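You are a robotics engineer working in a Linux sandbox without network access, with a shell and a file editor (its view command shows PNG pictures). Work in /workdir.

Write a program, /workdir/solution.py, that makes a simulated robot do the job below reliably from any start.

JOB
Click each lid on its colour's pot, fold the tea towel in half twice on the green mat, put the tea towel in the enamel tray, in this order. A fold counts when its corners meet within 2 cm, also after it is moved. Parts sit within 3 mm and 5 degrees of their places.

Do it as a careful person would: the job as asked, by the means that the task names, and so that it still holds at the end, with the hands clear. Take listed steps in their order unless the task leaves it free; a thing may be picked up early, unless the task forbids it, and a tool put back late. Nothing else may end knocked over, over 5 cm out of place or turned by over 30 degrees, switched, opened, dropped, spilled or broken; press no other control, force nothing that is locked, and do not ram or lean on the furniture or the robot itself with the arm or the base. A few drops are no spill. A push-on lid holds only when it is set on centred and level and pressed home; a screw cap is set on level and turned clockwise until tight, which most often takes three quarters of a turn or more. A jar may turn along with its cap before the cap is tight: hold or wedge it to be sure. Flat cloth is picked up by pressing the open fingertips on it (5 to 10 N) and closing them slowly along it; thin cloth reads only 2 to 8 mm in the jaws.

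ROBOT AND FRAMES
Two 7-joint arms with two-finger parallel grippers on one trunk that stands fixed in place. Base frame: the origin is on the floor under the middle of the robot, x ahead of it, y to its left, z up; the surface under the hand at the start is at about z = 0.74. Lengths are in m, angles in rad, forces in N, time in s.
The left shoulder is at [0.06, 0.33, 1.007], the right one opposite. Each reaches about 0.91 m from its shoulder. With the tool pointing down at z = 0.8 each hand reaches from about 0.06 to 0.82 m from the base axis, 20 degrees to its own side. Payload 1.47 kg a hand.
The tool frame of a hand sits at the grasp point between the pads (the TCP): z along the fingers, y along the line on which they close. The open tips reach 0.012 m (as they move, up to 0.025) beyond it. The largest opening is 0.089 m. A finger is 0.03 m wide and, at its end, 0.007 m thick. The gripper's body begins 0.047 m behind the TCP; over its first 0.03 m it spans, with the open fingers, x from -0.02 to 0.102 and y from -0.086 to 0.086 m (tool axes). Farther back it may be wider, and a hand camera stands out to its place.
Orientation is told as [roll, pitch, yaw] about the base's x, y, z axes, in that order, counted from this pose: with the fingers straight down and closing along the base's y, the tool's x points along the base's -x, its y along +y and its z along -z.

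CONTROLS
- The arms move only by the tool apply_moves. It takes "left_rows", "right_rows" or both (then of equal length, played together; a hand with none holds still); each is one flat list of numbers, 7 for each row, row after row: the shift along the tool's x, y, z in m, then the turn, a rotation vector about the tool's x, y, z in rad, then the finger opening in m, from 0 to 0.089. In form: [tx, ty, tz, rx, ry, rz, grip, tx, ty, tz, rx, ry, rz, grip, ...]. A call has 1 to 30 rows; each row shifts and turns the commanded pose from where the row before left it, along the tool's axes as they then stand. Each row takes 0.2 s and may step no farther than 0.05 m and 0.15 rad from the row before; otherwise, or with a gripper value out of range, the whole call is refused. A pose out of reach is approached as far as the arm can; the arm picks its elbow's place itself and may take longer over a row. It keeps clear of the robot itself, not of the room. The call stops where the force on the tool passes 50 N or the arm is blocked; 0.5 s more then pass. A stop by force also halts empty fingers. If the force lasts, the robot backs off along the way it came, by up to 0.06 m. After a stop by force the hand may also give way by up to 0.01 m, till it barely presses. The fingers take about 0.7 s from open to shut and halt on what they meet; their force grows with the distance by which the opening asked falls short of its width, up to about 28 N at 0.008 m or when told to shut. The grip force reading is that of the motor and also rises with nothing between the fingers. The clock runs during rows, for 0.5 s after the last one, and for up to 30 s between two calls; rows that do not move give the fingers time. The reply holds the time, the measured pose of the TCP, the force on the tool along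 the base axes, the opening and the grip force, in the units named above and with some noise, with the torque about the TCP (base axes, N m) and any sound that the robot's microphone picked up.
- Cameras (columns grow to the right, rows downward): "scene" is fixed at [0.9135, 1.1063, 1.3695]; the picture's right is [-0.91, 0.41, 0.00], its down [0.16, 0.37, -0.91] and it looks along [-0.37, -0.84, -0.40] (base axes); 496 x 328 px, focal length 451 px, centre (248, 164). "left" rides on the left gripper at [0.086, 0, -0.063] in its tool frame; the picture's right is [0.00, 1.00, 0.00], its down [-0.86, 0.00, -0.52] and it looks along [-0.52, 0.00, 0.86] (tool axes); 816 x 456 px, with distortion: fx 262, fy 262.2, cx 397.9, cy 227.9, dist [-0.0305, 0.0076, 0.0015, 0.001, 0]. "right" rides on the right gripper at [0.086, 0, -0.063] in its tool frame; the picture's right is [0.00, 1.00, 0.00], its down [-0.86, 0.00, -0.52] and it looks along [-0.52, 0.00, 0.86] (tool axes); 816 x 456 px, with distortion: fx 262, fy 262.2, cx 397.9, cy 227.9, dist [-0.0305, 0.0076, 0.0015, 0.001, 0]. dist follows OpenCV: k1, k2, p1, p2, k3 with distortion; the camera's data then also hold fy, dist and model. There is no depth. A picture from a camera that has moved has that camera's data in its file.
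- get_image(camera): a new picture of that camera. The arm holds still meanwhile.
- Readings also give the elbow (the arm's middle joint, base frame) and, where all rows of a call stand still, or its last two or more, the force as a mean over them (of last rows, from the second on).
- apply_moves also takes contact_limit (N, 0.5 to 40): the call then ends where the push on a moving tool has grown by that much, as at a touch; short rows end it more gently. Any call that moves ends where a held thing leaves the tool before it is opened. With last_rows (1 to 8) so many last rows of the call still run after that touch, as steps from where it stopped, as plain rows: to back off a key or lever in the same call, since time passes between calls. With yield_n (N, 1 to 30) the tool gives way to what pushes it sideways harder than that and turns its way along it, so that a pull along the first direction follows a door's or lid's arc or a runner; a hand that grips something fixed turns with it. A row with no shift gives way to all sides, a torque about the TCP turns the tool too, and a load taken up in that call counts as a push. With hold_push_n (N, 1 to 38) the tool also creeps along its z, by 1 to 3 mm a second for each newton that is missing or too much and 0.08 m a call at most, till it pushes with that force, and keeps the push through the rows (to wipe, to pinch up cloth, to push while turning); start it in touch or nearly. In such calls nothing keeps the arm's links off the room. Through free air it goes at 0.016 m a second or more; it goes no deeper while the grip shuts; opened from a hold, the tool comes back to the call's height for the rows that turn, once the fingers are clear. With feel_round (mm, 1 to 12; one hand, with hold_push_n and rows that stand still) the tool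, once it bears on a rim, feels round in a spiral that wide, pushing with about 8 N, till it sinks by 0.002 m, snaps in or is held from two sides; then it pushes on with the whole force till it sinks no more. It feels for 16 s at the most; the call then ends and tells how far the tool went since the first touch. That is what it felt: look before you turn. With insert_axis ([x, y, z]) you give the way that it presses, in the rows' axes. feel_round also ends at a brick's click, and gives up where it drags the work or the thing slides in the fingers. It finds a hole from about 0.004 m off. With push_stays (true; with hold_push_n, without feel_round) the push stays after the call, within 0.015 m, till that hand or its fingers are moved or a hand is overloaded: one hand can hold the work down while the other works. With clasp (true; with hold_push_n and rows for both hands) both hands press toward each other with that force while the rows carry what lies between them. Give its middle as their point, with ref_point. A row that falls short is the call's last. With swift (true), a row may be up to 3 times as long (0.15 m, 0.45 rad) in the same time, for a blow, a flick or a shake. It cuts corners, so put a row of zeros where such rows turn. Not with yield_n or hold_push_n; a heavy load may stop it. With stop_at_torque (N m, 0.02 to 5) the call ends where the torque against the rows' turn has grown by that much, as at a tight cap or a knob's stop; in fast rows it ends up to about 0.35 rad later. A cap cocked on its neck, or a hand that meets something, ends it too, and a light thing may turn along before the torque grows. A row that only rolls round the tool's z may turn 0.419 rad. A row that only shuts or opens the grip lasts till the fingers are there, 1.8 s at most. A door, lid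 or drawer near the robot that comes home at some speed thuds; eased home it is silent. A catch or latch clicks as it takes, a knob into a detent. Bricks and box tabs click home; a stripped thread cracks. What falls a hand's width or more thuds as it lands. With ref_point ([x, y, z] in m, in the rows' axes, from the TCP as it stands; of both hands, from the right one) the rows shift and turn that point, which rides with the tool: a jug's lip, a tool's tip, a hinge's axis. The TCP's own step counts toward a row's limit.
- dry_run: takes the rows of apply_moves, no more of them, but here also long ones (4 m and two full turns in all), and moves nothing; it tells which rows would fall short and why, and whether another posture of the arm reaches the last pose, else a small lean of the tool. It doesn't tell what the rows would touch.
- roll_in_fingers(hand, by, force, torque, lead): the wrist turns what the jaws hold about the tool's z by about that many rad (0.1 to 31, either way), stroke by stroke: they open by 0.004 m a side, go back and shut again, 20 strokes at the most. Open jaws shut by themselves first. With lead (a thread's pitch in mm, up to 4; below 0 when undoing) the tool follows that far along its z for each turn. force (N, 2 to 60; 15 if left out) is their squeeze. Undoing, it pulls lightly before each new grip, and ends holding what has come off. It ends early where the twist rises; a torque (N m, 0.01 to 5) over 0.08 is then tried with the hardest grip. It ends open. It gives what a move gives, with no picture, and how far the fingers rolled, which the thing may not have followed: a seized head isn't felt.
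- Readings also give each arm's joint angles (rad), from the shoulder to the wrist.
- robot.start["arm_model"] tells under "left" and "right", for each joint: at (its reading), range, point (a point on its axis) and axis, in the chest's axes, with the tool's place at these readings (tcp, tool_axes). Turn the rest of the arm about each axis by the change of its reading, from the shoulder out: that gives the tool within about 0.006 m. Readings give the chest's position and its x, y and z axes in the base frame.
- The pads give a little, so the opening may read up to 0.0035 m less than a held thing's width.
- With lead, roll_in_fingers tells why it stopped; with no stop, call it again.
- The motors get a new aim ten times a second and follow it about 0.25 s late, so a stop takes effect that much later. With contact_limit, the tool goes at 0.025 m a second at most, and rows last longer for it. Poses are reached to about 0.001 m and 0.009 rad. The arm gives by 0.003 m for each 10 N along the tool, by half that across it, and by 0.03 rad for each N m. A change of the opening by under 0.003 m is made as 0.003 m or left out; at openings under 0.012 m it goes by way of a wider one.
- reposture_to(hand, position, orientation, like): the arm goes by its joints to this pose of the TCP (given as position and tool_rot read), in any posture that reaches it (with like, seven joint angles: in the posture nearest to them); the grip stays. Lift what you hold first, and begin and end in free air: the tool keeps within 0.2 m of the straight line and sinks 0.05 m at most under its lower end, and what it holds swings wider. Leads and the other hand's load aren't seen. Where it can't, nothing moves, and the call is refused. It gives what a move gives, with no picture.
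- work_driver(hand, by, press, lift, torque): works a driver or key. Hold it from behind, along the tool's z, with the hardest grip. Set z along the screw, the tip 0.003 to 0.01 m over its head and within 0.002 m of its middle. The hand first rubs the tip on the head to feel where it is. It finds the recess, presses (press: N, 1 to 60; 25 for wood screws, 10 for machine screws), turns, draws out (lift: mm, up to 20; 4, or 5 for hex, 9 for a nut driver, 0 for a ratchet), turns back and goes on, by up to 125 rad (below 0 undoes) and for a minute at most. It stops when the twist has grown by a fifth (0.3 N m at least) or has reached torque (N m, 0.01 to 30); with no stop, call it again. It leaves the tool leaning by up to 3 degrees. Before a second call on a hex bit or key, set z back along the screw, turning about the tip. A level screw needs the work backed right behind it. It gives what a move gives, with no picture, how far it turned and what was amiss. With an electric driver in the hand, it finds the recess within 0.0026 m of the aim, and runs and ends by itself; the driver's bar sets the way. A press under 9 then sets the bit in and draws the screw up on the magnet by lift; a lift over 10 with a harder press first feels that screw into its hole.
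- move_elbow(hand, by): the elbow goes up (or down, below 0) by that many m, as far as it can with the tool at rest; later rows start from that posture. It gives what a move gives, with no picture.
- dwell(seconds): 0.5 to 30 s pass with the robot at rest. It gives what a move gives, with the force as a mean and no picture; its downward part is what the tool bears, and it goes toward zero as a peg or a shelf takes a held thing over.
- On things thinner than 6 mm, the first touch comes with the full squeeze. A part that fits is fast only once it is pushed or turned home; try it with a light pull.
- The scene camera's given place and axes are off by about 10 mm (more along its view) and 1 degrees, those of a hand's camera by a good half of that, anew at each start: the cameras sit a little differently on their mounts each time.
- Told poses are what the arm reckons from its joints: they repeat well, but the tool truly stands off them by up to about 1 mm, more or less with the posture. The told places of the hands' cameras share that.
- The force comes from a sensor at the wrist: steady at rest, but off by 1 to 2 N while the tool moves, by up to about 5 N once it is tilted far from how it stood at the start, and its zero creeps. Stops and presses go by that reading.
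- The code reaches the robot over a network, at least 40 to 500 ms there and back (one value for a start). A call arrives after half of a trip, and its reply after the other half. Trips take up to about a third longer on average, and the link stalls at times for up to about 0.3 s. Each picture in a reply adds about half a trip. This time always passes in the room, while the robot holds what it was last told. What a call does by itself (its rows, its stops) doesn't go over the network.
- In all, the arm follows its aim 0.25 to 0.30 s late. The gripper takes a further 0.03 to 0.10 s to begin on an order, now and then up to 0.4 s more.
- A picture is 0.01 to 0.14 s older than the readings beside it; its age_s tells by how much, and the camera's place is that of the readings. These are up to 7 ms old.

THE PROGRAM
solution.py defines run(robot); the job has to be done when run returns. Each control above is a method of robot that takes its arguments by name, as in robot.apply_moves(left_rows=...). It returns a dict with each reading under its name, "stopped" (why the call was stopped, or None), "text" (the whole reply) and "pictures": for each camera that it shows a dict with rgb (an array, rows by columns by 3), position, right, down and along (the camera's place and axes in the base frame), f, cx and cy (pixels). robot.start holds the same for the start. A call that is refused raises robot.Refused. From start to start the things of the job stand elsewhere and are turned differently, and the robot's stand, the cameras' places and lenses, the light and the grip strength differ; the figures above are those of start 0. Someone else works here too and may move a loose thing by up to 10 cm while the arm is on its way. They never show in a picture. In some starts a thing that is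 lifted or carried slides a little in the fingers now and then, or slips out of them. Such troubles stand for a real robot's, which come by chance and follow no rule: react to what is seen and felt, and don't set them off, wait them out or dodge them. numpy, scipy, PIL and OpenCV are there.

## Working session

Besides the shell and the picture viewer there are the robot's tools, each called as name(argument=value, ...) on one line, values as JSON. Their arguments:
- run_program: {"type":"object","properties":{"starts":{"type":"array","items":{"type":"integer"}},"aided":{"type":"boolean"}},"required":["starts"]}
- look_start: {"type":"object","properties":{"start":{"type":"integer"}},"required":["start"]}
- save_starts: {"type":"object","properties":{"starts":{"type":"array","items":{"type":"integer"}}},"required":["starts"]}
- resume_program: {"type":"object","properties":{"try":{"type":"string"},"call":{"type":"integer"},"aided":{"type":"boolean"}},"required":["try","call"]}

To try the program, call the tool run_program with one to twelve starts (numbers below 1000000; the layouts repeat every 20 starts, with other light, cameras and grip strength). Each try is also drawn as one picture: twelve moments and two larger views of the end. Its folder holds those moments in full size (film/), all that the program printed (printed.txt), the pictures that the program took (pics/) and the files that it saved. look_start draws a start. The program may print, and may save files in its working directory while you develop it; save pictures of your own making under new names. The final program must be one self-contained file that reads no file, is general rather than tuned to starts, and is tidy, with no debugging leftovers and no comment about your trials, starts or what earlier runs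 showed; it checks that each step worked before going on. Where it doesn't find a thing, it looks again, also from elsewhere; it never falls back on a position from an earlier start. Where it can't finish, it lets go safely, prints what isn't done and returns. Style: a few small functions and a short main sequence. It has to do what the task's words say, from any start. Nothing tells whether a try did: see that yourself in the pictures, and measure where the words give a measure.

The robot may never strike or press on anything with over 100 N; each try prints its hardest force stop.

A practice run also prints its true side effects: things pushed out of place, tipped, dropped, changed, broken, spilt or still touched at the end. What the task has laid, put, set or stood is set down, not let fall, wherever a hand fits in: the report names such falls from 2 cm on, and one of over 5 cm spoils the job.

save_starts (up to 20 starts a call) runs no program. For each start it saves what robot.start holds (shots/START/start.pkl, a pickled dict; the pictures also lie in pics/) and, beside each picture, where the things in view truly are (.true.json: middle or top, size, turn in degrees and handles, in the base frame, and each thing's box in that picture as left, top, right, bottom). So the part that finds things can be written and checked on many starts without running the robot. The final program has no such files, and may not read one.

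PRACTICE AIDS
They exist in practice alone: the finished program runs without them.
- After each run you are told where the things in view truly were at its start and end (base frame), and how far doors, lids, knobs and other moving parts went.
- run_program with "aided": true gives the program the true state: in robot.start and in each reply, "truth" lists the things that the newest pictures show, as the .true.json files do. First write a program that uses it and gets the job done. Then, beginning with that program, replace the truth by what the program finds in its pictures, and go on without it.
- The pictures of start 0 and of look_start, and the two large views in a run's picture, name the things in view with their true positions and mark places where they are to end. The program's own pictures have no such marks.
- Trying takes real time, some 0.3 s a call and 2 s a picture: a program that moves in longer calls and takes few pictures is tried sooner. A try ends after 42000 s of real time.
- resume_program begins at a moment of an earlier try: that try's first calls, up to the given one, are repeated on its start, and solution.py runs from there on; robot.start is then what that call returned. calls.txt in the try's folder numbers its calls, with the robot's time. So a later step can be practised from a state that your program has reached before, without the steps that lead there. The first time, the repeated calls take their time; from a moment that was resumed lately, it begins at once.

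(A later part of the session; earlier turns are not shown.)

```bash
cd /workdir; cat src/3_*.py src/4_*.py
```

```text
# ---------------------------------------------------------------- seeing the lids, the pots and the tray

TINTS = {'wood': (0.21, -0.31), 'mat': MAT_TINT, 'plain': (0, 0),
         'pink': (0.35, 0.2), 'green': (-0.5, -0.47), 'red': (0.8, -0.03)}
COLOURS = 'red', 'green', 'pink', 'white', 'black'
Round = namedtuple('Round', 'radius height z')      # z: the usual height of its middle
LID, POT = Round(0.021, 0.016, 0.757), Round(0.0175, 0.026, 0.776)
PITCH = 0.056                                       # from pot to pot in the rack
TRAY_SIZE, TRAY_FLOOR, TRAY_RIM = (0.3, 0.235), 0.753, 0.774
RING = towards(np.arange(96) * PI / 48).T


def yellow_mask(view):
    red, blue = np.moveaxis(view.tint, -1, 0)
    return opened((blue < -0.22) & (red > -0.12) & (red < -0.41 * blue) & (view.light > 20) | view.overlit_yellow, 1)


def colour_masks(view):
    """For each of TINTS and COLOURS, the pixels that show it."""
    nearest = np.argmin([norm(view.tint - tint, axis=-1) for tint in TINTS.values()], 0)
    nearest[(view.light < 35) & (norm(view.tint, axis=-1) < 0.3)] = list(TINTS).index('plain')
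    masks = {name: nearest == k for k, name in enumerate(TINTS)}
    return dict(masks, white=masks['plain'] & (view.light > 85), black=masks['plain'] & (view.light < 135))


def rims(pose, shape):
    """Points round both rims of a cylinder; its pose is [x, y, z, turn about x, turn about y]."""
    points = np.c_[np.r_[RING, RING] * shape.radius, np.repeat([0.5, -0.5], len(RING)) * shape.height]
    return Rot.from_rotvec([*pose[3:], 0]).apply(points) + pose[:3]


def outline_reach(view, own, behind, points, span):
    """Directions in the picture, and how far along each the thing near these points reaches."""
    ways, pixels = RING[::2], view.pixel(points)
    edge = pixels[np.argmax(pixels @ ways.T, 0)]
    steps = np.arange(-span - 2.5, span + 2.6, 0.5)
    lines = edge[:, None] + steps[:, None] * ways[:, None]
    colours = sample(view.rgb, lines)
    change = norm(colours[:, 6:-4] - colours[:, 4:-6], axis=2)
    rating = change * sample(own, lines)[:, :-10] * sample(behind, lines)[:, 10:]
    best = rating.argmax(1)[:, None]
    weight = np.maximum(change - np.take_along_axis(change, best, 1) / 2, 0) * (abs(np.arange(change.shape[1]) - best) <= 3)
    reach = (edge * ways).sum(1) + weight @ steps[5:-5] / np.maximum(weight.sum(1), 1e-6)
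    return ways[rating.max(1) > 5], reach[rating.max(1) > 5]


def fit_round(view, colour, shape, guess, spread):
    """The pose of a lid or pot near a guess, and the share of its outline that bears it out."""
    masks = colour_masks(view)
    own, behind = masks[colour], ~masks[colour] & ~masks['black']
    scaled = np.zeros(5)
    for span, scale in ((0.01, 2), (0.005, 1), (0.002, 0.5)):
        span = np.ceil(span * view.lens[0, 0] / norm(view.place - guess[:3]))
        ways, reach = outline_reach(view, own, behind, rims(guess + scaled * spread, shape), span)

        def misfit(x):
            return (view.pixel(rims(guess + x * spread, shape)) @ ways.T).max(0) - reach

        scaled = least_squares(lambda x: np.r_[softened(misfit(x) / scale), x], scaled, max_nfev=20).x
    return guess + scaled * spread, np.sum(abs(misfit(scaled)) < 1) / 48


def spot_scores(plans, shape):
    """For each colour and cell, how well a round thing of this shape explains the plans of all views."""
    radius = norm(grid((-0.036, -0.036), (0.037, 0.037), CELL), axis=-1)
    inside, around = radius < shape.radius - 0.003, abs(radius - shape.radius - 0.01) < 0.004
    kernel = inside / inside.sum() - 1.3 * around / around.sum()
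    return {colour: np.min([cv2.filter2D(plan[colour], -1, kernel) for plan in plans], 0) for colour in COLOURS}


def find_set(views, middle):
    """Where the pots and the loose lids are around this point, each as {colour: xy}."""
    cells = grid(middle - [0.2, 0.36], middle + [0.25, 0.36], CELL)
    masks = [colour_masks(view) for view in views]
    pots, lids = [spot_scores([{colour: view.read(mask[colour], cells, shape.z) for colour in COLOURS}
                               for view, mask in zip(views, masks)], shape) for shape in (POT, LID)]
    any_pot = np.max(list(pots.values()), 0).clip(0)

    def rack(angle):
        slots = np.round(np.outer(np.arange(-2, 3), towards(angle)) * PITCH / CELL).astype(int)
        total = sum(np.roll(any_pot, -slot, (0, 1)) for slot in slots)
        return total.max(), (slots + np.unravel_index(total.argmax(), total.shape)) % total.shape

    score, slots = max(map(rack, np.arange(0, PI, 0.015)), key=lambda found: found[0])
    if score < 2:
        return {}, {}
    slots = tuple(slots.T)
    order = linear_sum_assignment([-pots[colour][slots] for colour in COLOURS])[1]
    loose = norm(cells[:, :, None] - cells[slots], axis=-1).min(-1) > 0.03
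    lids = {colour: (score * loose).ravel() for colour, score in lids.items()}
    return (dict(zip(COLOURS, cells[slots][order])),
            {colour: cells.reshape(-1, 2)[score.argmax()] for colour, score in lids.items() if score.max() > 0.35})


def find_tray(view):
    """The box of the tray's rim, or None."""
    cells = grid(view.place[:2] - 0.35, view.place[:2] + 0.35, CELL)
    white = filled(closed(view.read(colour_masks(view)['white'], cells, TRAY_RIM) > 0.5, 2))
    broad = cv2.morphologyEx(white.astype(np.uint8), cv2.MORPH_OPEN, np.ones((83, 11), np.uint8))     # without the drying rack
    for patch in cv2.findContours(broad, cv2.RETR_EXTERNAL, cv2.CHAIN_APPROX_NONE)[0]:
        outline = cells[patch[:, 0, 1], patch[:, 0, 0]]
        if abs(area(outline) / np.prod(TRAY_SIZE) - 1) < 0.2:
            tray = fit_box(outline)
            if norm(np.subtract(tray[2:], TRAY_SIZE)) < 0.02:
                return tray
    return None


def find_edge(view, mat):
    """The y at which the table's top ends on the right of the mat, or None."""
    cells = grid((view.place[0] - 0.04, mat[1] - MAT_HALF[1] - 0.1), (view.place[0] + 0.12, mat[1] - MAT_HALF[1] - 0.008), 0.0005)
    wooden = view.read(colour_masks(view)['wood'], cells, TABLE).mean(0)[::-1] > 0.5
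    return cells[0, -1 - wooden.argmin(), 1] if wooden[0] and not wooden.all() else None


# ---------------------------------------------------------------- seeing the towel

LONG, SHORT = 0.433, 0.313      # the towel's edges
STRIPES = 0.038                 # how far its pairs of stripes run from the short edges
Tip = namedtuple('Tip', 'index place inward sharp clean long_edge on_top')


def evenly(points):
    """A polygon as evenly spaced points, anticlockwise."""
    run = np.cumsum(norm(points - np.roll(points, 1, 0), axis=1))
    points = np.stack([np.interp(np.arange(0, run[-1], CELL), run, p, period=run[-1]) for p in points.T], 1)
    return points if cv2.contourArea(points.astype(np.float32), True) > 0 else points[::-1]


def hull(outline):
    return evenly(cv2.convexHull(outline.astype(np.float32))[:, 0]) if len(outline) else outline


def towel_outline(view, middle, half, z, mat):
    """The towel's outline within a box; empty if it isn't there."""
    cells = grid(middle - half, middle + half, CELL)
    yellow = view.read(yellow_mask(view), cells, z) > 0.5
    not_mat = view.read((view.tint[..., 0] > -0.15) & (view.light > 12), cells, z) > 0.5
    on_mat = (abs(cells - mat) < MAT_HALF - 0.008).all(-1) & (cells[..., 1] < mat[1] + 0.28)
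    body = biggest(closed(yellow, 6))
    nearby = morphed(body, cv2.MORPH_DILATE, 20)
    mask = biggest(opened(closed(not_mat & np.where(on_mat, nearby, body) | body & yellow, 1), 1))
    if mask.sum() * CELL ** 2 < 0.005:
        return np.zeros((0, 2))
    points = cells[0, 0] + border(mask)[:, ::-1] * CELL
    return evenly((points + np.roll(points, 1, 0) + np.roll(points, -1, 0)) / 3)


def fit_line(points):
    """Middle, direction (first to last) and scatter of points along a line."""
    middle = points.mean(0)
    _, sizes, axes = np.linalg.svd(points - middle, full_matrices=False)
    return middle, axes[0] * np.sign(axes[0] @ (points[-1] - points[0])), sizes[1] / np.sqrt(len(points))


def striped(view, corner, short_edge, long_edge):
    """0 to 1: how clearly the stripes run beside this edge of a corner."""
    spots = grid((0.006, -0.03), (0.04, 0.031), CELL) + [0, STRIPES]
    redness = np.median(view.read(view.tint[..., 0], corner + spots @ [short_edge, long_edge], TABLE + 0.004), 0)
    return np.clip((redness[10:21].mean() - max(redness[:7].mean(), redness[-6:].mean())) / 0.08, 0, 1)


def uncovered(view, corner, short_edge, long_edge):
    """0 to 1: how much of the stripes far from this corner shows, as no other flap lies on them."""
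    spots = grid((0.01, -0.005), (0.27, 0.085), CELL)
    redness = view.read(view.tint[..., 0], corner + spots @ [short_edge, long_edge], TABLE + 0.004)
    marks = np.clip(redness - np.median(redness[:40]) - 0.05, 0, 0.1).sum(1)
    return np.clip(marks[-55:] / max(0.6 * marks[:40].mean(), 0.1), 0, 1).mean()


def tips(outline, view):
    """The points that jut out; 'clean' rates each as a true corner that lies flat."""
    def opening(span):
        ahead, behind = unit(np.roll(outline, -span, 0) - outline), unit(np.roll(outline, span, 0) - outline)
        return (heading(behind.T) - heading(ahead.T)) % (2 * PI), unit(ahead + behind)

    if not len(outline):
        return []
    jut, inward = 0.7 * opening(10)[0] + 0.3 * opening(25)[0], opening(15)[1]
    found = []
    for i in np.flatnonzero((jut < 2.55) & (jut == np.min([np.roll(jut, k) for k in range(-14, 15)], 0))):
        (p, a, scatter_a), (q, b, scatter_b) = [
            fit_line(np.take(outline, i + way * np.arange(4, 22), 0, mode='wrap')) for way in (1, -1)]
        square, corner = bell(a @ b, 0.35), outline[i]
        if square > 0.1:
            corner = p + a * np.linalg.solve(np.c_[a, -b], q - p)[0]
            square *= bell(max(scatter_a, scatter_b), 0.0025) * bell(norm(corner - outline[i]), 0.015)
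            marks = striped(view, corner, a, b), striped(view, corner, b, a)
            square *= abs(marks[0] - marks[1])
            a, b = (b, a) if marks[0] > marks[1] else (a, b)
        found.append(Tip(i, outline[i], inward[i], np.clip(2.55 - jut[i], 0, 1), square, a, uncovered(view, corner, b, a)))
    return found


def lies_beyond(outline, pair):
    """Whether the towel lies on the far side of the line between two tips."""
    return (outline.mean(0) - pair['left'].place) @ across(pair['right'].place - pair['left'].place) > 0


def best_pair(outline, found):
    """The tips for the two hands: the ends of a long edge if possible, else far-flung ones."""
    def rating(pair):
        left, right = pair['left'], pair['right']
        span, way = norm(right.place - left.place), unit(right.place - left.place)
        overreach = sum(max(norm(from_shoulder(hand, pinch_point(pair[hand]))) - 0.71, 0) for hand in HANDS)
        if span < 0.33 or overreach > 0.04 or way[1] > -0.3:
            return 0
        between = np.roll(outline, -left.index, 0)[:(right.index - left.index) % len(outline)]
        straight = bell(np.percentile(abs((between - left.place) @ across(way)), 80), 0.02)
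        pointing = [tip.clean * bell(norm(tip.long_edge - SIDE[hand] * way), 0.3) for hand, tip in pair.items()]
        on_top = max(min(1, 3 * share) * tip.on_top ** 2 for share, tip in zip(pointing, pair.values()))
        edge = (3 if lies_beyond(outline, pair) else 1.5) * sum(pointing) + 2 * straight + 4 * on_top
        return edge * bell(span - 0.42, 0.09) + 0.2 * (left.sharp + right.sharp) + 8 * (min(span, 0.5) - 0.38) - 20 * overreach

    pair = max(({'left': left, 'right': right} for left in found for right in found), key=rating, default=None)
    return pair if pair and rating(pair) > 0.3 else None


def pinch_point(tip, inset=0.024):
    return tip.place + inset * tip.inward


Sheet = namedtuple('Sheet', 'middle along length widths near far')


def as_sheet(outline):
    """The outline taken as a rectangle: 'along' is its long axis (leftward), and 'widths' and 'near'
    give its width and its near edge's points at even steps from the right end to the left."""
    along = long_axis(outline)
    away = -across(along)
    s, t = outline @ along, outline @ away
    ends = np.percentile(s, [4, 96])
    stations = np.linspace(ends[0] + 0.025, ends[1] - 0.025, 21)
    near, far = np.array([[f(t[abs(s - k) < 0.003]) for k in stations] for f in (np.min, np.max)])
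    middle = ends.mean() * along + np.median(near + far) / 2 * away
    edges = [np.outer(stations, along) + np.outer(edge, away) for edge in (near, far)]
    return Sheet(middle, along, ends[1] - ends[0], far - near, *edges)


def exit_point(outline, start, way):
    """Where the line from start along way leaves the outline."""
    close = abs((outline - start) @ across(way)) < 0.012
    reach = (outline[close] - start) @ way
    return start + way * np.median(reach[reach > reach.max() - 0.01])


def sheet_corners(outline):
    """The corners of a spread towel as {(hand, edge): (tip, inward, shortfall)}; edge is -1 near, 1 far.
    The shortfall is how far the tip stays inside the rectangle that the towel's edges mark."""
    box, found = fit_box(outline, (LONG, SHORT)), {}
    for hand in HANDS:
        for edge in (-1, 1):
            sideways, forward = SIDE[hand] * box.along, -edge * across(box.along)
            outward = unit(sideways + forward)
            beyond = (outline - box.middle - sideways * LONG / 2 - forward * SHORT / 2) @ outward
            found[hand, edge] = outline[beyond > beyond.max() - 0.002].mean(0), -outward, -beyond.max()
    return found


def askew(outline):
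    """The corners of a spread towel that fall short of their place or have a pleat beside them."""
    widths = as_sheet(outline).widths
    pleated = {'left': widths[-3:].min() < SHORT - 0.008, 'right': widths[:3].min() < SHORT - 0.008}
    return {(hand, edge) for (hand, edge), corner in sheet_corners(outline).items() if corner[2] > 0.009 or pleated[hand]}


def mat_level(views, around):
    """The height at which two close views show the mat's grid lines in the same places."""
    cells = grid(around - 0.07, around + 0.07, 0.001)
    lines = [cv2.morphologyEx(np.log(view.light + 4), cv2.MORPH_TOPHAT, np.ones((7, 7))).clip(0, 0.3)
             * morphed(closed(view.tint[..., 0] < -0.15, 3), cv2.MORPH_ERODE, 5) for view in views]
    return max(TABLE + np.arange(-0.01, 0.0101, 0.0005),
               key=lambda z: np.sum(views[0].read(lines[0], cells, z) * views[1].read(lines[1], cells, z)))


def corner_lift(views, near, inward, mat):
    """Where a corner's edges would meet and how high its tip stands, from two close views; None if it isn't there."""
    edges, z = unit([inward + across(inward), inward - across(inward)]), mat_level(views, near) + 0.001
    spots = grid((-0.06, -0.06), (0.065, 0.065), 0.0005)
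    on_mat = (abs(near + spots @ edges - mat) < MAT_HALF - 0.004).all(-1)
    cloths, seen, slopes = [], [], []
    for view in views:
        yellow = view.read(yellow_mask(view) & (view.light > 0.25 * np.percentile(view.light, 90)), near + spots @ edges, z)
        cloth = spots[biggest(closed(opened(on_mat & (yellow > 0.5), 2), 16))]
        if np.sum(cloth.min(1) < 0.03) < 2000 or cloth.sum(1).min() < -0.11:
            return None
        cloths.append(cloth)
        seen.append(near + cloth[cloth.sum(1) < cloth.sum(1).min() + 0.001].mean(0) @ edges)
        slopes.append((seen[-1] - view.place[:2]) / (view.place[2] - z))
    place = near + [np.sort(cloths[0][cloths[0][:, 1 - k] > 0.04, k])[:100].max(initial=-0.06) - 0.001 for k in (0, 1)] @ edges
    return place, (seen[1] - seen[0]) @ inward / ((slopes[1] - slopes[0]) @ inward)


def end_of(box):
    return box.middle + box.along * box.length / 2


def top_layer_off(view, box, end, z):
    """How far at most a folded towel's top layer ends from this point, as told by its stripes in five lanes."""
    spots = end + grid((0, -0.07), (0.0995, 0.0695), 0.001) @ frame(-box.along).T
    lanes = np.median(view.read(view.tint[..., 0], spots, z).reshape(len(spots), 5, -1), 2).T
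    return max(abs(0.009 + 0.001 * np.convolve(lane, np.ones(19), 'valid').argmax() - STRIPES) for lane in lanes)


def folded(outline, length, give):
    """The box of a towel that is folded to half its width and to this length, within so much; else None."""
    if not len(outline):
        return None
    box = fit_box(outline)
    if abs(box.length - length) > 0.018 or abs(box.width - SHORT / 2) > 0.02:
        return None
    return box if abs(as_sheet(outline).widths - SHORT / 2).max() < give else None
```

```bash
cd /workdir; cat src/5_*.py
```

```text
# ---------------------------------------------------------------- first look, and the lids

LID_YAW = 1.5 * PI      # the camera then looks along the table, away from the light
UNDER_TCP = 0.0172      # how far below the TCP the middle of a held lid is
SEATED = 0.789          # the middle of a lid that sits on its pot


def survey(rig):
    """Finds the mat and calibrates both hand cameras on it."""
    views = [(hand, View(rig.robot.start['pictures'][hand], np.zeros(6), 0)) for hand in HANDS]

    def look(left, right):
        rig.go({'left': [left], 'right': [right]}, swift=True)
        views.extend((hand, rig.view(hand)) for hand in HANDS)

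    look(at('left', (0.4, 0.33), 1.1, PI, np.array([0.2, 0])), at('right', (0.45, -0.22), 1.15, -PI, np.array([0.35, 0])))
    calibrate(rig, views)
    look(at('left', rig.mat + [-0.18, 0.39], 0.95, PI / 2), camera_over(rig.mat + [-0.1, -0.05], 0.47, -PI / 2))
    look(camera_over(rig.mat + [-0.03, 0.28], 0.45, PI), camera_over(rig.mat + [-0.05, -0.12], 0.45, -PI))
    look(at('left', rig.mat + [-0.18, 0.57], 0.95, 1.5 * PI), camera_over(rig.mat + [-0.1, -0.1], 0.4, -1.5 * PI))
    calibrate(rig, views)


def look_down(rig, xy, height, yaw=LID_YAW, tip=0.45):
    """The left camera's view from that high above a point."""
    clear = rig.nudged('left', z=max(0, 0.85 - rig.pose('left')[2]))
    rig.go({'left': [clear, camera_over(xy, height, yaw, tip)]}, swift=True)
    return rig.view('left')


def look_for_set(rig, wanted):
    """The pots and the loose lids; looks from elsewhere too while a wanted lid isn't found."""
    for shift in ((-0.15, 0.49), (-0.1, 0.42), (-0.05, 0.58), (0.05, 0.4)):
        middle = rig.mat + shift
        pots, lids = find_set([look_down(rig, middle + [0, y], 0.36) for y in (0.1, -0.05)], middle)
        if pots and all(colour in lids for colour in wanted):
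            break
    if not pots:
        raise Unfinished('the pots are not in sight')
    return pots, lids


def look_closely(rig, colour, shape, xy):
    """The exact place of a lid or pot, seen from straight above; None if it is no longer there."""
    view = look_down(rig, xy, shape.z + 0.17 - TABLE, tip=0.25)
    pose, share = fit_round(view, colour, shape, np.r_[xy, shape.z, 0, 0], np.array([0.02, 0.02, 0.005, 0, 0]))
    return pose[:2] if share > 0.6 else None


def roomy_yaw(xy, lids, pots):
    """The yaw at which the open fingers round this lid keep clear of the other lids and the rack."""
    finger = grid((-0.015, 0.028), (0.016, 0.037), 0.005).reshape(-1, 2)

    def rating(yaw):
        points = xy + np.r_[finger, -finger] @ [towards(yaw), across(towards(yaw))]
        room = [norm(points - place, axis=1).min() - radius
                for places, radius in ((lids, LID.radius), (pots, 0.036)) for place in places]
        return min(*room, 0.007) - 0.001 * abs(yaw - LID_YAW)

    return max(LID_YAW + np.arange(-12, 4) * 0.2, key=rating)


def touch_down(rig, xy, z, force):
    """Lowers the left hand toward z until it meets something; gives the height that it reached."""
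    rig.go({'left': [at('left', xy, z, rig.pose('left')[3])]}, step=0.003, contact_limit=force)
    return rig.pose('left')[2]


def holds_lid(rig):
    return rig.grip['left'] < 2 * LID.radius and abs(rig.gap('left') - 0.043) < 0.005


def pick_lid(rig, colour, xy, yaw):
    """Picks up a lid; gives how far from the TCP the camera has it (toward the yaw, across), or None unless it is held level."""
    rig.go({'left': [at('left', xy, z, yaw) for z in (0.83, 0.797)]}, grip=0.056)
    if touch_down(rig, xy, TABLE + 0.018, 3) > 0.778:
        return None
    rig.go({'left': [at('left', xy, rig.pose('left')[2] + 0.0025, yaw)]})
    rig.fingers(['left'], [0.048, 0.03])
    ahead = (xy - rig.pose('left')[:2]) @ towards(yaw)
    rig.go({'left': [at('left', xy, 0.81, turn) for turn in (yaw, LID_YAW)]}, step=0.02)
    guess = np.r_[rig.pose('left')[:3] - [0, 0, UNDER_TCP], 0, 0]
    pose, share = fit_round(rig.view('left'), colour, LID, guess, np.array([0.004, 0.004, 0.003, 0.3, 0.3]))
    level = share > 0.25 and norm(pose[3:]) < 0.1 and norm((pose - guess)[:3]) < 0.007
    if holds_lid(rig) and level and rig.gap('left') < 0.0434:
        return np.array([ahead, (pose - guess)[:2] @ across(towards(LID_YAW))])
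    return None


def carry_lid(rig, xy, yaw, pots):
    """Carries the lid there, no higher than the pots on its way require."""
    start = rig.pose('left')
    path = np.linspace(start, at('left', xy, 0.8, yaw), int(norm(start[:2] - xy) / 0.025) + 2)
    path[:, 2] = [0.828 if min(norm(pose[:2] - pot) for pot in pots) < 0.075 else 0.81 for pose in path]
    return rig.go({'left': list(path)}) and holds_lid(rig)


def release_lid(rig):
    rig.fingers(['left'], [0.056])
    rig.go({'left': [rig.nudged('left', z=0.03)]}, step=0.02)


def set_lid_down(rig, xy, pots):
    """Sets the lid down flat, to be picked up anew."""
    if carry_lid(rig, xy, LID_YAW, pots):
        touch_down(rig, xy, TABLE + 0.02, 6)
    release_lid(rig)


def seat_lid(rig, xy):
    """Lowers the lid on to its pot, feeling round if it meets the rim; tells whether it sits."""
    rig.go({'left': [at('left', xy, 0.819, rig.pose('left')[3])]})
    if touch_down(rig, xy, SEATED + UNDER_TCP - 0.005, 4) > SEATED + UNDER_TCP + 0.003:
        rig.play({'left': [[0] * 6 + [rig.grip['left']]] * 3}, hold_push_n=10, feel_round=4)
    return abs(rig.pose('left')[2] - SEATED - UNDER_TCP) < 0.0035


def press_lid(rig, xy, snaps):
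    """Presses on the lid with the fingertips until it clicks; tells whether it did."""
    above = {'left': [at('left', xy, SEATED + 0.038, rig.pose('left')[3])]}
    rig.fingers(['left'], [0.02])
    rig.go(above)
    for force in (22, 38, 38):
        if rig.snaps == snaps:
            rig.play({'left': [[0] * 6 + [0.02]] * 8}, hold_push_n=force)
            rig.go(above)
    return rig.snaps > snaps


def fit_lid(rig, colour, pots, lids, flat_places):
    """One go at clicking a lid on its pot; one that isn't held level is set down flat instead."""
    pot = look_closely(rig, colour, POT, pots[colour])
    lid = None if pot is None else look_closely(rig, colour, LID, lids[colour])
    if lid is None:
        return False
    pots.update({other: place + pot - pots[colour] for other, place in pots.items()})
    others = [place for other, place in lids.items() if other != colour]
    offset = pick_lid(rig, colour, lid, roomy_yaw(lid, others, pots.values()))
    if offset is not None:
        flat_places.append(lid)
        yaw = LID_YAW + heading(long_axis(np.array(list(pots.values())))) - PI / 2
        aim, snaps = pot - frame(towards(yaw)) @ offset, rig.snaps
        if carry_lid(rig, aim, yaw, pots.values()) and (seat_lid(rig, aim) or rig.snaps > snaps):
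            release_lid(rig)
            return press_lid(rig, aim, snaps)
    if holds_lid(rig):
        free = [place for place in flat_places if all(norm(place - other) > 0.055 for other in others)]
        set_lid_down(rig, min(free, key=lambda place: norm(place - rig.pose('left')[:2])), pots.values())
    else:
        release_lid(rig)
    return False


def click_lids(rig):
    """Clicks each lid on its pot, the ones near the middle of the rack first."""
    due, flat_places = set(COLOURS), [rig.mat + [-0.17, 0.26], rig.mat + [-0.05, 0.26]]
    pots, lids = look_for_set(rig, due)
    for _ in range(25):
        middle = np.mean(list(pots.values()), 0)
        colour = min(due & set(lids), key=lambda name: norm(lids[name] - middle), default=None)
        if colour and fit_lid(rig, colour, pots, lids, flat_places):
            due.remove(colour)
            del lids[colour]
        else:
            pots, lids = look_for_set(rig, due)
        if not due & set(lids):
            break
    if due:
        raise Unfinished('no click from these lids: ' + ', '.join(sorted(due)))
```

```bash
cd /workdir; cat src/6_*.py
```

```text
# ---------------------------------------------------------------- handling the towel

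# How high each corner may stand before folding: the near right one ends on top, the far left one is covered.
LIFT = {('right', -1): 0.0045, ('left', -1): 0.0065, ('right', 1): 0.0065, ('left', 1): 0.012}


def work_spot(rig):
    """Where the middle of the towel's near edge is laid: on the mat and in reach of both hands."""
    return max(rig.mat[0] - MAT_HALF[0] + 0.02, 0.37), rig.mat[1] + 0.02


def workable(rig, xy):
    """Whether the fingers can work at this point: on the mat and clear of the paint set's board."""
    return (abs(xy - rig.mat + [0, 0.02]) < MAT_HALF + [0.015, -0.025]).all()


def look_at_mat(rig, spot=None):
    """Lifts both hands clear and looks at the whole mat, or closely at a spot; gives the towel's outline and the view."""
    xy, height = ([max(rig.mat[0] - 0.05, 0.46), rig.mat[1]], 0.5) if spot is None else (spot - [0.02, 0], 0.3)
    aims = {'left': at('left', rig.mat + [-0.1, 0.5], 1.02, PI), 'right': camera_over(xy, height, -PI)}
    rig.go({hand: [rig.nudged(hand, z=max(0, 0.9 - rig.pose(hand)[2])), aims[hand]] for hand in HANDS},
           grip=OPEN, swift=True)
    view = rig.view('right')
    return towel_outline(view, rig.mat, MAT_HALF + 0.1, TABLE + 0.003, rig.mat), view


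def squeeze(rig, hands, opening, force):
    """Presses the open fingertips on the cloth and closes them slowly."""
    gaps = [opening, *np.arange(opening, 0.0135, -0.005), *[0] * 7]
    rig.grip.update(dict.fromkeys(hands, 0))
    rows = [[0.0002 * (-1) ** k, 0, 0, 0, 0, 0, gap] for k, gap in enumerate(gaps)]
    rig.play(dict.fromkeys(hands, rows), hold_push_n=force)


def stroke(rig, outward, openings):
    """Presses the fingertips on the cloth and takes the jaws through these openings: one finger
    stays, the one on the side {hand: outward} strokes the cloth. Then lifts the hands."""
    gaps = [max(rig.grip[min(outward)], 0.009)] * 3
    for opening in openings:
        gaps += [*np.linspace(gaps[-1], opening, int(abs(opening - gaps[-1]) / 0.0055) + 2)[1:], opening]
    rows, gaps = {}, np.array(gaps)
    for hand, way in outward.items():
        pose = rig.pose(hand)
        path = np.c_[np.outer(gaps / 2, way), -0.0115 * (gaps / 0.085) ** 3] @ tool_axes(pose[3], pose[4:])
        path[1::2, 0] += 0.0002
        rows[hand] = np.c_[np.diff(path, axis=0), np.zeros((len(gaps) - 1, 3)), np.where(gaps < 0.01, 0, gaps)[1:]]
    rig.grip.update(dict.fromkeys(outward, openings[-1]))
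    rig.play(rows, hold_push_n=6)
    rig.go({hand: [rig.pose(hand) + [0, 0, 0.04, 0, 0, 0]] for hand in outward})


def come_down(rig, poses, opening):
    rig.go({hand: [at(hand, pose, pose[2] + 0.06, pose[3])] for hand, pose in poses.items()}, grip=opening, swift=True)
    rig.go({hand: [pose] for hand, pose in poses.items()}, step=0.016)


def pinch(rig, spots, opening=0.045, force=7):
    """Pinches up the cloth at {hand: (xy, yaw)}; tells whether every hand got some."""
    come_down(rig, {hand: touching(hand, xy, TABLE + 0.03, yaw) for hand, (xy, yaw) in spots.items()}, opening)
    squeeze(rig, spots, opening, force)
    return rig.holds(*spots)


def stroke_outward(rig, spots, openings, tilt=0.0):
    """Strokes the cloth from {hand: (xy, inward)}; the jaws come down at the first of the openings."""
    poses = {}
    for hand, (xy, inward) in spots.items():
        poses[hand] = touching(hand, xy, TABLE + 0.029, yaw_closing_along(hand, heading(inward), xy), -0.035 * inward)
        poses[hand][4:] -= tilt * inward
    come_down(rig, poses, openings[0])
    stroke(rig, {hand: -inward for hand, (_, inward) in spots.items()}, openings[1:])


def look_at_corners(rig, corners):
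    """The place and the lift of each of the corners {hand: (tip, inward)} that the hands stand over."""
    beside = {hand: rig.view(hand) for hand in corners}
    rig.go({hand: [rig.nudged(hand, *(0.09 * inward))] for hand, (_, inward) in corners.items()}, grip=0.02)
    return {hand: corner_lift([beside[hand], rig.view(hand)], *corner, rig.mat) for hand, corner in corners.items()}


def smooth(rig, corners, edge):
    """Pulls the creases out of an edge's corners {hand: (tip, inward)}, and bends down those that
    stand up again; tells whether they lie flat."""
    pull = (0.028, (0.045, 0.085), 0), (0.04, (0.014, 0.085), 0.035)
    for strokes in (pull, *([(inset, (0.014, 0.044, 0.023, 0.085), 0)] for inset in (0.043, 0.041, 0.044))):
        if not all(workable(rig, tip) for tip, _ in corners.values()):
            break
        for inset, openings, tilt in strokes:
            stroke_outward(rig, {hand: (tip + inset * inward, inward) for hand, (tip, inward) in corners.items()}, openings, tilt)
        seen = look_at_corners(rig, corners)
        if not all(seen.values()):
            break
        corners = {hand: (place, corners[hand][1]) for hand, (place, lift) in seen.items() if lift > LIFT[hand, edge]}
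        if not corners:
            return True
    return False


def pinch_tips(rig, found, turn):
    """Pinches {hand: tip}, a little deeper after a miss; the wrists keep room for a later turn."""
    for inset in (0.024, 0.033):
        pinch(rig, {hand: (pinch_point(tip, inset), yaw_closing_along(hand, heading(tip.inward), tip.place, turn))
                    for hand, tip in found.items() if not rig.holds(hand)})
        if rig.holds(*found):
            return True
    return False


def let_go(rig, hands, onward=(0, 0)):
    rig.fingers(hands, [0.015, 0.028])
    rig.go({hand: [rig.nudged(hand, *onward, 0.03)] for hand in hands}, step=0.015)


def put_down(rig):
    """Lowers whatever cloth is still held on to the mat and opens the hands."""
    for hand in HANDS:
        pose = rig.pose(hand)
        if rig.holds(hand) and pose[2] > TABLE + 0.06:
            spot = [work_spot(rig)[0] + 0.1, rig.mat[1] + 0.12 * SIDE[hand]]
            rig.go({hand: [at(hand, spot, pose[2], pose[3]), at(hand, spot, TABLE + 0.045, pose[3])]})
    shut = [hand for hand in HANDS if rig.grip[hand] == 0]
    if shut:
        let_go(rig, shut)


def drag_out(rig, tip):
    """Lifts the towel by one tip, so that it falls open, and trails it along the mat."""
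    turn = (PI / 2 - heading(tip.inward) + PI / 2) % PI - PI / 2
    if pinch_tips(rig, {'right': tip}, turn):
        x, y, yaw = work_spot(rig)[0] + 0.1, rig.mat[1], rig.pose('right')[3]
        lift = [rig.nudged('right', z=0.02), at('right', (tip.place + rig.mat) / 2, 1.05, yaw),
                at('right', (x + 0.04, y + 0.23), 1.31, yaw + turn)]
        path = ((x + 0.04, y + 0.23), 1.27), ((x, y - 0.24), 0.8), ((x, y - 0.27), 0.775)
        if rig.go({'right': lift}):
            rig.go({'right': [at('right', spot, z, yaw + turn) for spot, z in path]})
    put_down(rig)


def lay_out(rig, depth, slack, way):
    """Lifts what both hands hold, draws it taut and lays it on the mat, moving along x that way (1 or -1)."""
    left, right = rig.pose('left'), rig.pose('right')
    span, turn = norm(left[:2] - right[:2]) - 0.012, PI / 2 - heading(left - right)
    yaw = {'left': left[3] + turn, 'right': right[3] + turn}

    def poses(*path):
        return {hand: [at(hand, (x, middle + SIDE[hand] * span / 2), z, yaw[hand]) for x, z in path]
                for hand in HANDS}

    (near, middle), closer = work_spot(rig), 0.006 * unit(left - right)[:2]
    ways = poses((near + 0.05, TABLE + depth + 0.09))
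    for hand in HANDS:
        ways[hand][:0] = [rig.nudged(hand, *(-SIDE[hand] * closer), height) for height in (0.015, 0.08)]
    if not rig.go(ways) or not rig.holds(*HANDS):
        return False
    rig.go({'right': [rig.nudged('right', y=-0.09)]}, step=0.005, contact_limit=2)
    span = rig.pose('left')[1] - rig.pose('right')[1] - slack
    if depth > SHORT / 2:     # held by a diagonal, the towel hangs less deep
        depth -= np.interp(span, (0.425, 0.465), (0, 0.08))
    farthest = 0.06 + np.sqrt(0.85 ** 2 - (middle - 0.13) ** 2)
    start, end = (near - 0.11, near + depth) if way > 0 else (min(near + depth + 0.135, farthest), near + 0.025)
    top = TABLE + depth + 0.035
    path = (start, top + 0.04), (start + 0.01 * way, top), (end - 0.04 * way, TABLE + 0.055), (end, TABLE + 0.034)
    if not rig.holds(*HANDS) or not rig.go(poses(*path)) or not rig.holds(*HANDS):
        return False
    if way > 0 or depth < SHORT / 2:
        let_go(rig, HANDS, (0.025 * way, 0))
    else:
        closing = {hand: across(towards(yaw[hand])) for hand in HANDS}
        stroke(rig, {hand: line * np.sign(line @ [-1, SIDE[hand]]) for hand, line in closing.items()}, [0.055])
    rig.free_edge = -way
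    return True


def free_edge(rig, sheet):
    return sheet.near if rig.free_edge < 0 else sheet.far


def lies_flat(rig, outline):
    sheet = as_sheet(outline)
    return (abs(sheet.length - LONG) < 0.015 and sheet.along[1] > 0.9 and sheet.widths.min() > SHORT - 0.035
            and fit_line(free_edge(rig, sheet))[2] < 0.005)


def smoothed(rig, outline):
    """Smooths the corners of the spread towel; gives its outline once they all lie flat and square, else None."""
    for edge, every in ((-1, True), (1, True), (-1, False), (1, False)):
        due = {hand: sheet_corners(outline)[hand, edge][:2] for hand in HANDS if every or (hand, edge) in askew(outline)}
        if due:
            outline = look_at_mat(rig)[0] if smooth(rig, due, edge) else []
            if not len(outline) or not lies_flat(rig, outline):
                return None
    return None if askew(outline) else outline


def fetch(rig):
    """Brings a towel that lies in or beside the tray back to the mat."""
    view = look_down(rig, rig.mat + [0, 0.45], 0.36, PI)
    outline = towel_outline(view, view.place[:2], np.array([0.3, 0.3]), TRAY_FLOOR, rig.mat)
    if not len(outline):
        raise Unfinished('the towel is not in sight')
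    xy = outline.mean(0)
    rig.go({'left': [at('left', xy, 0.85, PI)]}, grip=0.06)
    touch_down(rig, xy, TABLE + 0.015, 3)
    squeeze(rig, ['left'], 0.06, 7)
    rig.go({'left': [at('left', xy, 1.15, PI)], 'right': [parked('right')]})
    put_down(rig)


def spread(rig, tangled):
    """Spreads the towel on the mat and gives its outline; a tangled one is first shaken out."""
    pair, turn_over, in_vain = None, False, 3 * tangled
    for _ in range(50):
        outline, view = look_at_mat(rig)
        found = [tip for tip in tips(outline, view) if workable(rig, pinch_point(tip))]
        if not found:
            fetch(rig)
            continue
        if lies_flat(rig, outline) and not turn_over:
            outline, turn_over = smoothed(rig, outline), True
            if outline is not None:
                return outline
            continue
        in_vain = 0 if area(outline) > 0.095 else in_vain + 1
        pair = None if in_vain > 3 or pair and area(outline) < 0.05 else best_pair(outline, found)
        if pair:
            neat = not in_vain and lies_beyond(outline, pair) and not turn_over and rig.free_edge < 0
            if pinch_tips(rig, pair, PI / 2 - heading(pair['left'].place - pair['right'].place)):
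                lay_out(rig, SHORT - 0.03, 0.01, -1 if neat else 1)
            put_down(rig)
        else:
            drag_out(rig, max(found, key=lambda tip: tip.clean + 2 * norm(tip.place - outline.mean(0))
                              - 20 * max(norm(from_shoulder('right', pinch_point(tip))) - 0.71, 0)))
            in_vain = 0
        turn_over = False
    raise Unfinished('the towel could not be spread out')
```

```bash
cd /workdir; cat src/7_*.py src/8_*.py
```

```text
# ---------------------------------------------------------------- folding the towel and laying it in the tray

OVERHANG = 0.024    # how far the towel is slid over the table's edge, to be taken by its faces
SLANT = 0.75        # the lean with which one finger gets under it there
HOLD = 0.05         # how far from the corners the left hand holds the ends of the folded towel


def look_for_edge(rig):
    for x in (-0.12, 0):
        rig.go({'right': [camera_over(rig.mat + [x, -MAT_HALF[1] - 0.03], 0.25, -PI)]}, swift=True)
        rig.edge = find_edge(rig.view('right'), rig.mat)
        if rig.edge is not None:
            return
    raise Unfinished("the table's edge is not in sight")


def look_for_tray(rig):
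    """The tray, and the view that shows it."""
    for shift in ((0, 0.49), (0.06, 0.56), (-0.05, 0.42)):
        view = look_down(rig, rig.mat + shift, 0.34, PI)
        tray = find_tray(view)
        if tray:
            return tray, view
    raise Unfinished('the tray is not in sight')


def fold_first(rig, outline):
    """Lifts the spread towel by the ends of its long middle line and lays it down doubled; gives its box."""
    sheet = as_sheet(outline)
    middle = free_edge(rig, sheet) + rig.free_edge * across(sheet.along) * SHORT / 2
    turn = PI / 2 - heading(sheet.along)
    spots = {}
    for hand, end in zip(HANDS, (middle[-3:], middle[:3])):
        outward = SIDE[hand] * sheet.along
        xy = exit_point(outline, end.mean(0), outward) - 0.022 * outward
        spots[hand] = xy, yaw_closing_along(hand, heading(across(outward)), xy, turn)
    if not pinch(rig, spots) or not lay_out(rig, SHORT / 2 - 0.01, 0.005, -1):
        raise Unfinished('the towel left the fingers in the first fold')
    strip = folded(look_at_mat(rig, np.add(work_spot(rig), [0.02 + SHORT / 4, 0]))[0], LONG, 0.012)
    if not strip:
        raise Unfinished('the edges of the first fold do not meet')
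    return strip


def slide(rig, start, end, turn):
    """Presses the right fingertips on the cloth, and moves and turns it with them."""
    first, last = [touching('right', xy, TABLE + 0.022, yaw - 1.5 * PI) for xy, yaw in ((start, -turn), (end, 0))]
    come_down(rig, {'right': first}, 0.085)
    path = np.linspace(first, last, int(max(norm(end - start) / 0.012, abs(turn) / 0.1, 3)) + 2)
    rig.play({'right': [[0.0002 * (-1) ** k, 0, 0, 0, 0, 0, 0.085] for k in range(6)]}, hold_push_n=5)
    rig.play({'right': [row(a, b, 0.085) for a, b in zip(path, path[1:])]}, hold_push_n=5)


def slide_to_edge(rig, box, x, along, lever):
    """Slides the folded towel, pressing it that far along from its middle, until it overhangs the
    table's edge at x, turned this way; gives its box there."""
    def depth(of):
        return abs(along @ LEFTWARD) * of.length + abs(across(along) @ LEFTWARD) * of.width

    aim = np.array([x, rig.edge - OVERHANG + depth(box) / 2])
    for _ in range(4):
        turn = heading(along @ frame(box.along))
        if abs(box.middle[1] - aim[1]) < 0.005 and abs(turn) < 0.045:
            return box
        slide(rig, box.middle + lever * box.along, aim + lever * along, turn)
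        outline, _ = look_at_mat(rig, aim)
        seen = fit_box(outline) if len(outline) else None
        if not seen or abs(seen.length - box.length) + abs(seen.width - box.width) > 0.035:
            break
        drooping = depth(box) - depth(seen)
        box = box._replace(middle=seen.middle - drooping / 2 * LEFTWARD, along=seen.along * np.sign(seen.along @ along))
    raise Unfinished("the towel could not be slid to the table's edge")


def shut_along(rig, hand, pose_for, opening):
    """Shuts the jaws slowly while the hand follows pose_for(gap); tells whether they got the cloth."""
    gaps = [*np.linspace(opening, 0.013, 8)[1:], 0, 0, 0, 0, 0]
    poses = [rig.pose(hand), *(pose_for(max(gap, 0.005)) for gap in gaps)]
    rig.grip[hand] = 0
    rig.play({hand: [row(a, b, gap) for a, b, gap in zip(poses, poses[1:], gaps)]})
    return rig.holds(hand)


def take_overhang(rig, x, yaw):
    """Brings one finger up under the cloth that overhangs the table's edge and shuts the jaws on it."""
    def lower_tip(y, z, gap=0.075):
        point = np.array([x, rig.edge + y, TABLE + z]) + gap / 2 * np.array([0, np.cos(SLANT), np.sin(SLANT)])
        return fingertips(point, yaw, SLANT * LEFTWARD, gap)

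    for low in (-0.028, -0.036):
        rig.go({'right': [lower_tip(-0.05, 0.07)]}, grip=0.075, swift=True)
        rig.go({'right': [lower_tip(-0.04, low), lower_tip(-0.006, low)]}, step=0.03)
        rig.go({'right': [lower_tip(-0.005, 0.003)]}, step=0.012)
        if shut_along(rig, 'right', lambda gap: lower_tip(-0.004, 0.005, gap), 0.075):
            return
        rig.go({'right': [lower_tip(-0.05, 0.04, 0.015)]}, grip=0.015)
    raise Unfinished("the towel could not be taken at the table's edge")


def turn_over_end(rig, strip, start):
    """Carries the end that is held at this point over like a page, and lays it on the other end."""
    travel = strip.along * (2 * (strip.middle - start) @ strip.along - 0.005)
    twist = 2 * heading(strip.along) - PI

    def pose(share, height, lean):
        turn = twist * min(share, 1)
        return fingertips(np.r_[start + share * travel, TABLE + height], turn - PI, lean * towards(PI / 2 + turn))

    arc = (0.04, 0.051, 0.7), (0.25, 0.13, 0.3), (0.5, 0.15, -0.1), (0.75, 0.11, -0.5), (0.93, 0.06, -0.7)
    if not (rig.go({'right': [pose(*stop) for stop in arc]}, step=0.028)
            and rig.go({'right': [pose(1, 0.015, -0.7)]}, step=0.015) and rig.holds('right')):
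        raise Unfinished('the towel left the fingers in the second fold')
    rig.fingers(['right'], [0.014])
    rig.go({'right': [pose(1.08, 0.02, -0.7), pose(1.15, 0.06, -0.7)]}, step=0.012)


def fold_second(rig, strip):
    """Folds the doubled towel end on end; gives its box, with 'along' toward the ends."""
    strip = slide_to_edge(rig, strip, max(rig.mat[0] - 0.14, 0.42), LEFTWARD, -0.13)
    start = np.array([strip.middle[0] - strip.along[0] * strip.length / 2 + 0.005, rig.edge - 0.004])
    take_overhang(rig, start[0], -PI)
    turn_over_end(rig, strip, start)
    outline, view = look_at_mat(rig, end_of(strip) - LONG / 4 * strip.along)
    packet = folded(outline, LONG / 2, 0.018)
    if not packet or top_layer_off(view, packet, end_of(strip), TABLE + 0.01) > 0.015:
        raise Unfinished('the ends of the second fold do not meet')
    return packet


def hand_over(rig, x, outward):
    """Lifts the folded towel by the corners held at the table's edge, and passes it to the left hand,
    in which it will hang straight when that leans outward by so much."""
    corners = np.array([max(0.45, rig.mat[0] - 0.15), min(-0.02, rig.mat[1] + 0.2), TABLE + 0.31])
    tilt = 0.85
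    ends, side = np.array([0, np.sin(tilt), -np.cos(tilt)]), np.array([0, -np.cos(tilt), -np.sin(tilt)])

    def right(depth):
        return fingertips(corners + 0.025 * side + depth * ends, -1.5 * PI, tilt * LEFTWARD)

    def left(depth, gap=0.06):
        return fingertips(corners + HOLD * ends + depth * side, 1.5 * PI, (tilt + outward - PI / 2) * LEFTWARD, gap)

    lift = [fingertips(np.array([x + dx, rig.edge + y, TABLE + z]), -turn * PI, SLANT * LEFTWARD)
            for dx, y, z, turn in ((0, 0.01, 0.05, 2), (-0.04, 0.07, 0.2, 1.8), (-0.06, 0.14, 0.28, 1.5))]
    if rig.go({'right': [*lift, right(0.024)]}, step=0.042) and rig.holds('right'):
        rig.go({'left': [left(-0.1)]}, grip=0.06, swift=True)
        for depth in (0.024, 0.04):
            rig.go({'left': [left(-0.025), left(depth)]}, grip=0.06, step=0.025)
            if shut_along(rig, 'left', lambda gap: left(depth, gap), 0.06):
                rig.fingers(['right'], [0.02])
                rig.go({'right': [right(-0.036)]}, step=0.02)
                rig.go({'right': [parked('right')]}, swift=True)
                return
    raise Unfinished('the towel could not be passed to the left hand')


def lower_into(rig, tray, outward):
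    """Trails the towel that hangs in the left hand over the tray's rim, which keeps it spread, and lays it down inside."""
    def pose(along, height, lean=0.6):
        xy = tray.middle + frame(tray.along) @ [along, SHORT / 4 - HOLD]
        yaw = heading(tray.along) + (PI + lean * outward) / 2
        return fingertips(np.r_[xy, TRAY_FLOOR + height], yaw, -frame(tray.along) @ [lean, outward])

    down = (-0.27, 0.17), (0.035, 0.05), (0.055, 0.03)
    if not (rig.go({'left': [pose(-0.28, 0.24)]}) and rig.holds('left')
            and rig.go({'left': [pose(*stop) for stop in down]}, step=0.024)):
        raise Unfinished('the towel left the fingers on its way to the tray')
    rig.go({'left': [pose(0.08, 0.017)]}, step=0.005, contact_limit=6)
    rig.fingers(['left'], [0.016])
    rig.go({'left': [pose(0.108, 0.026, 0.55), pose(0.12, 0.06, 0.3)]}, step=0.012)


def lay_in_tray(rig, packet):
    """Takes the folded towel by its corners, lays it in the tray and makes sure that it lies there folded."""
    packet = slide_to_edge(rig, packet, max(rig.mat[0] - 0.18, 0.35), np.array([1.0, 0]), 0)
    tray, _ = look_for_tray(rig)
    x = (end_of(packet) - across(packet.along) * packet.width / 2)[0] - 0.025
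    outward = norm(needed_lean('left', tray.middle, TRAY_FLOOR + 0.2))
    take_overhang(rig, x, -2 * PI)
    if rig.gap('right') > 0.0066:
        raise Unfinished('the corners of the folded towel are bunched up')
    hand_over(rig, x, outward)
    lower_into(rig, tray, outward)
    tray, view = look_for_tray(rig)
    outline = hull(towel_outline(view, tray.middle, np.array([0.2, 0.24]), TRAY_FLOOR + 0.006, rig.mat))
    packet = folded(outline, LONG / 2, 0.025)
    if not packet or top_layer_off(view, packet, end_of(packet), TRAY_FLOOR + 0.008) > 0.013:
        raise Unfinished('the towel does not lie folded in the tray')
    if (abs((outline - tray.middle) @ frame(tray.along)) > np.divide(TRAY_SIZE, 2)).any():
        raise Unfinished("the towel hangs over the tray's rim")


def fold_and_stow(rig):
    """Folds the towel twice and lays it in the tray; after a mishap it starts again from spreading it."""
    look_for_edge(rig)
    for attempt in range(5):
        outline = spread(rig, tangled=attempt > 0)
        try:
            lay_in_tray(rig, fold_second(rig, fold_first(rig, outline)))
            return
        except Unfinished as mishap:
            last_mishap = mishap
        put_down(rig)
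    raise last_mishap


# ---------------------------------------------------------------- the job

def run(robot):
    rig = Rig(robot)
    to_do = ['click the lids on their pots', 'fold the tea towel twice and put it in the tray']
    try:
        survey(rig)
        for step in (click_lids, fold_and_stow):
            step(rig)
            del to_do[0]
    except (Unfinished, robot.Refused) as trouble:
        put_down(rig)
        rig.go({hand: [rig.nudged(hand, z=max(0, 0.9 - rig.pose(hand)[2]))] for hand in HANDS})
        print(f'Not done: {"; ".join(to_do)} ({trouble}).')
```

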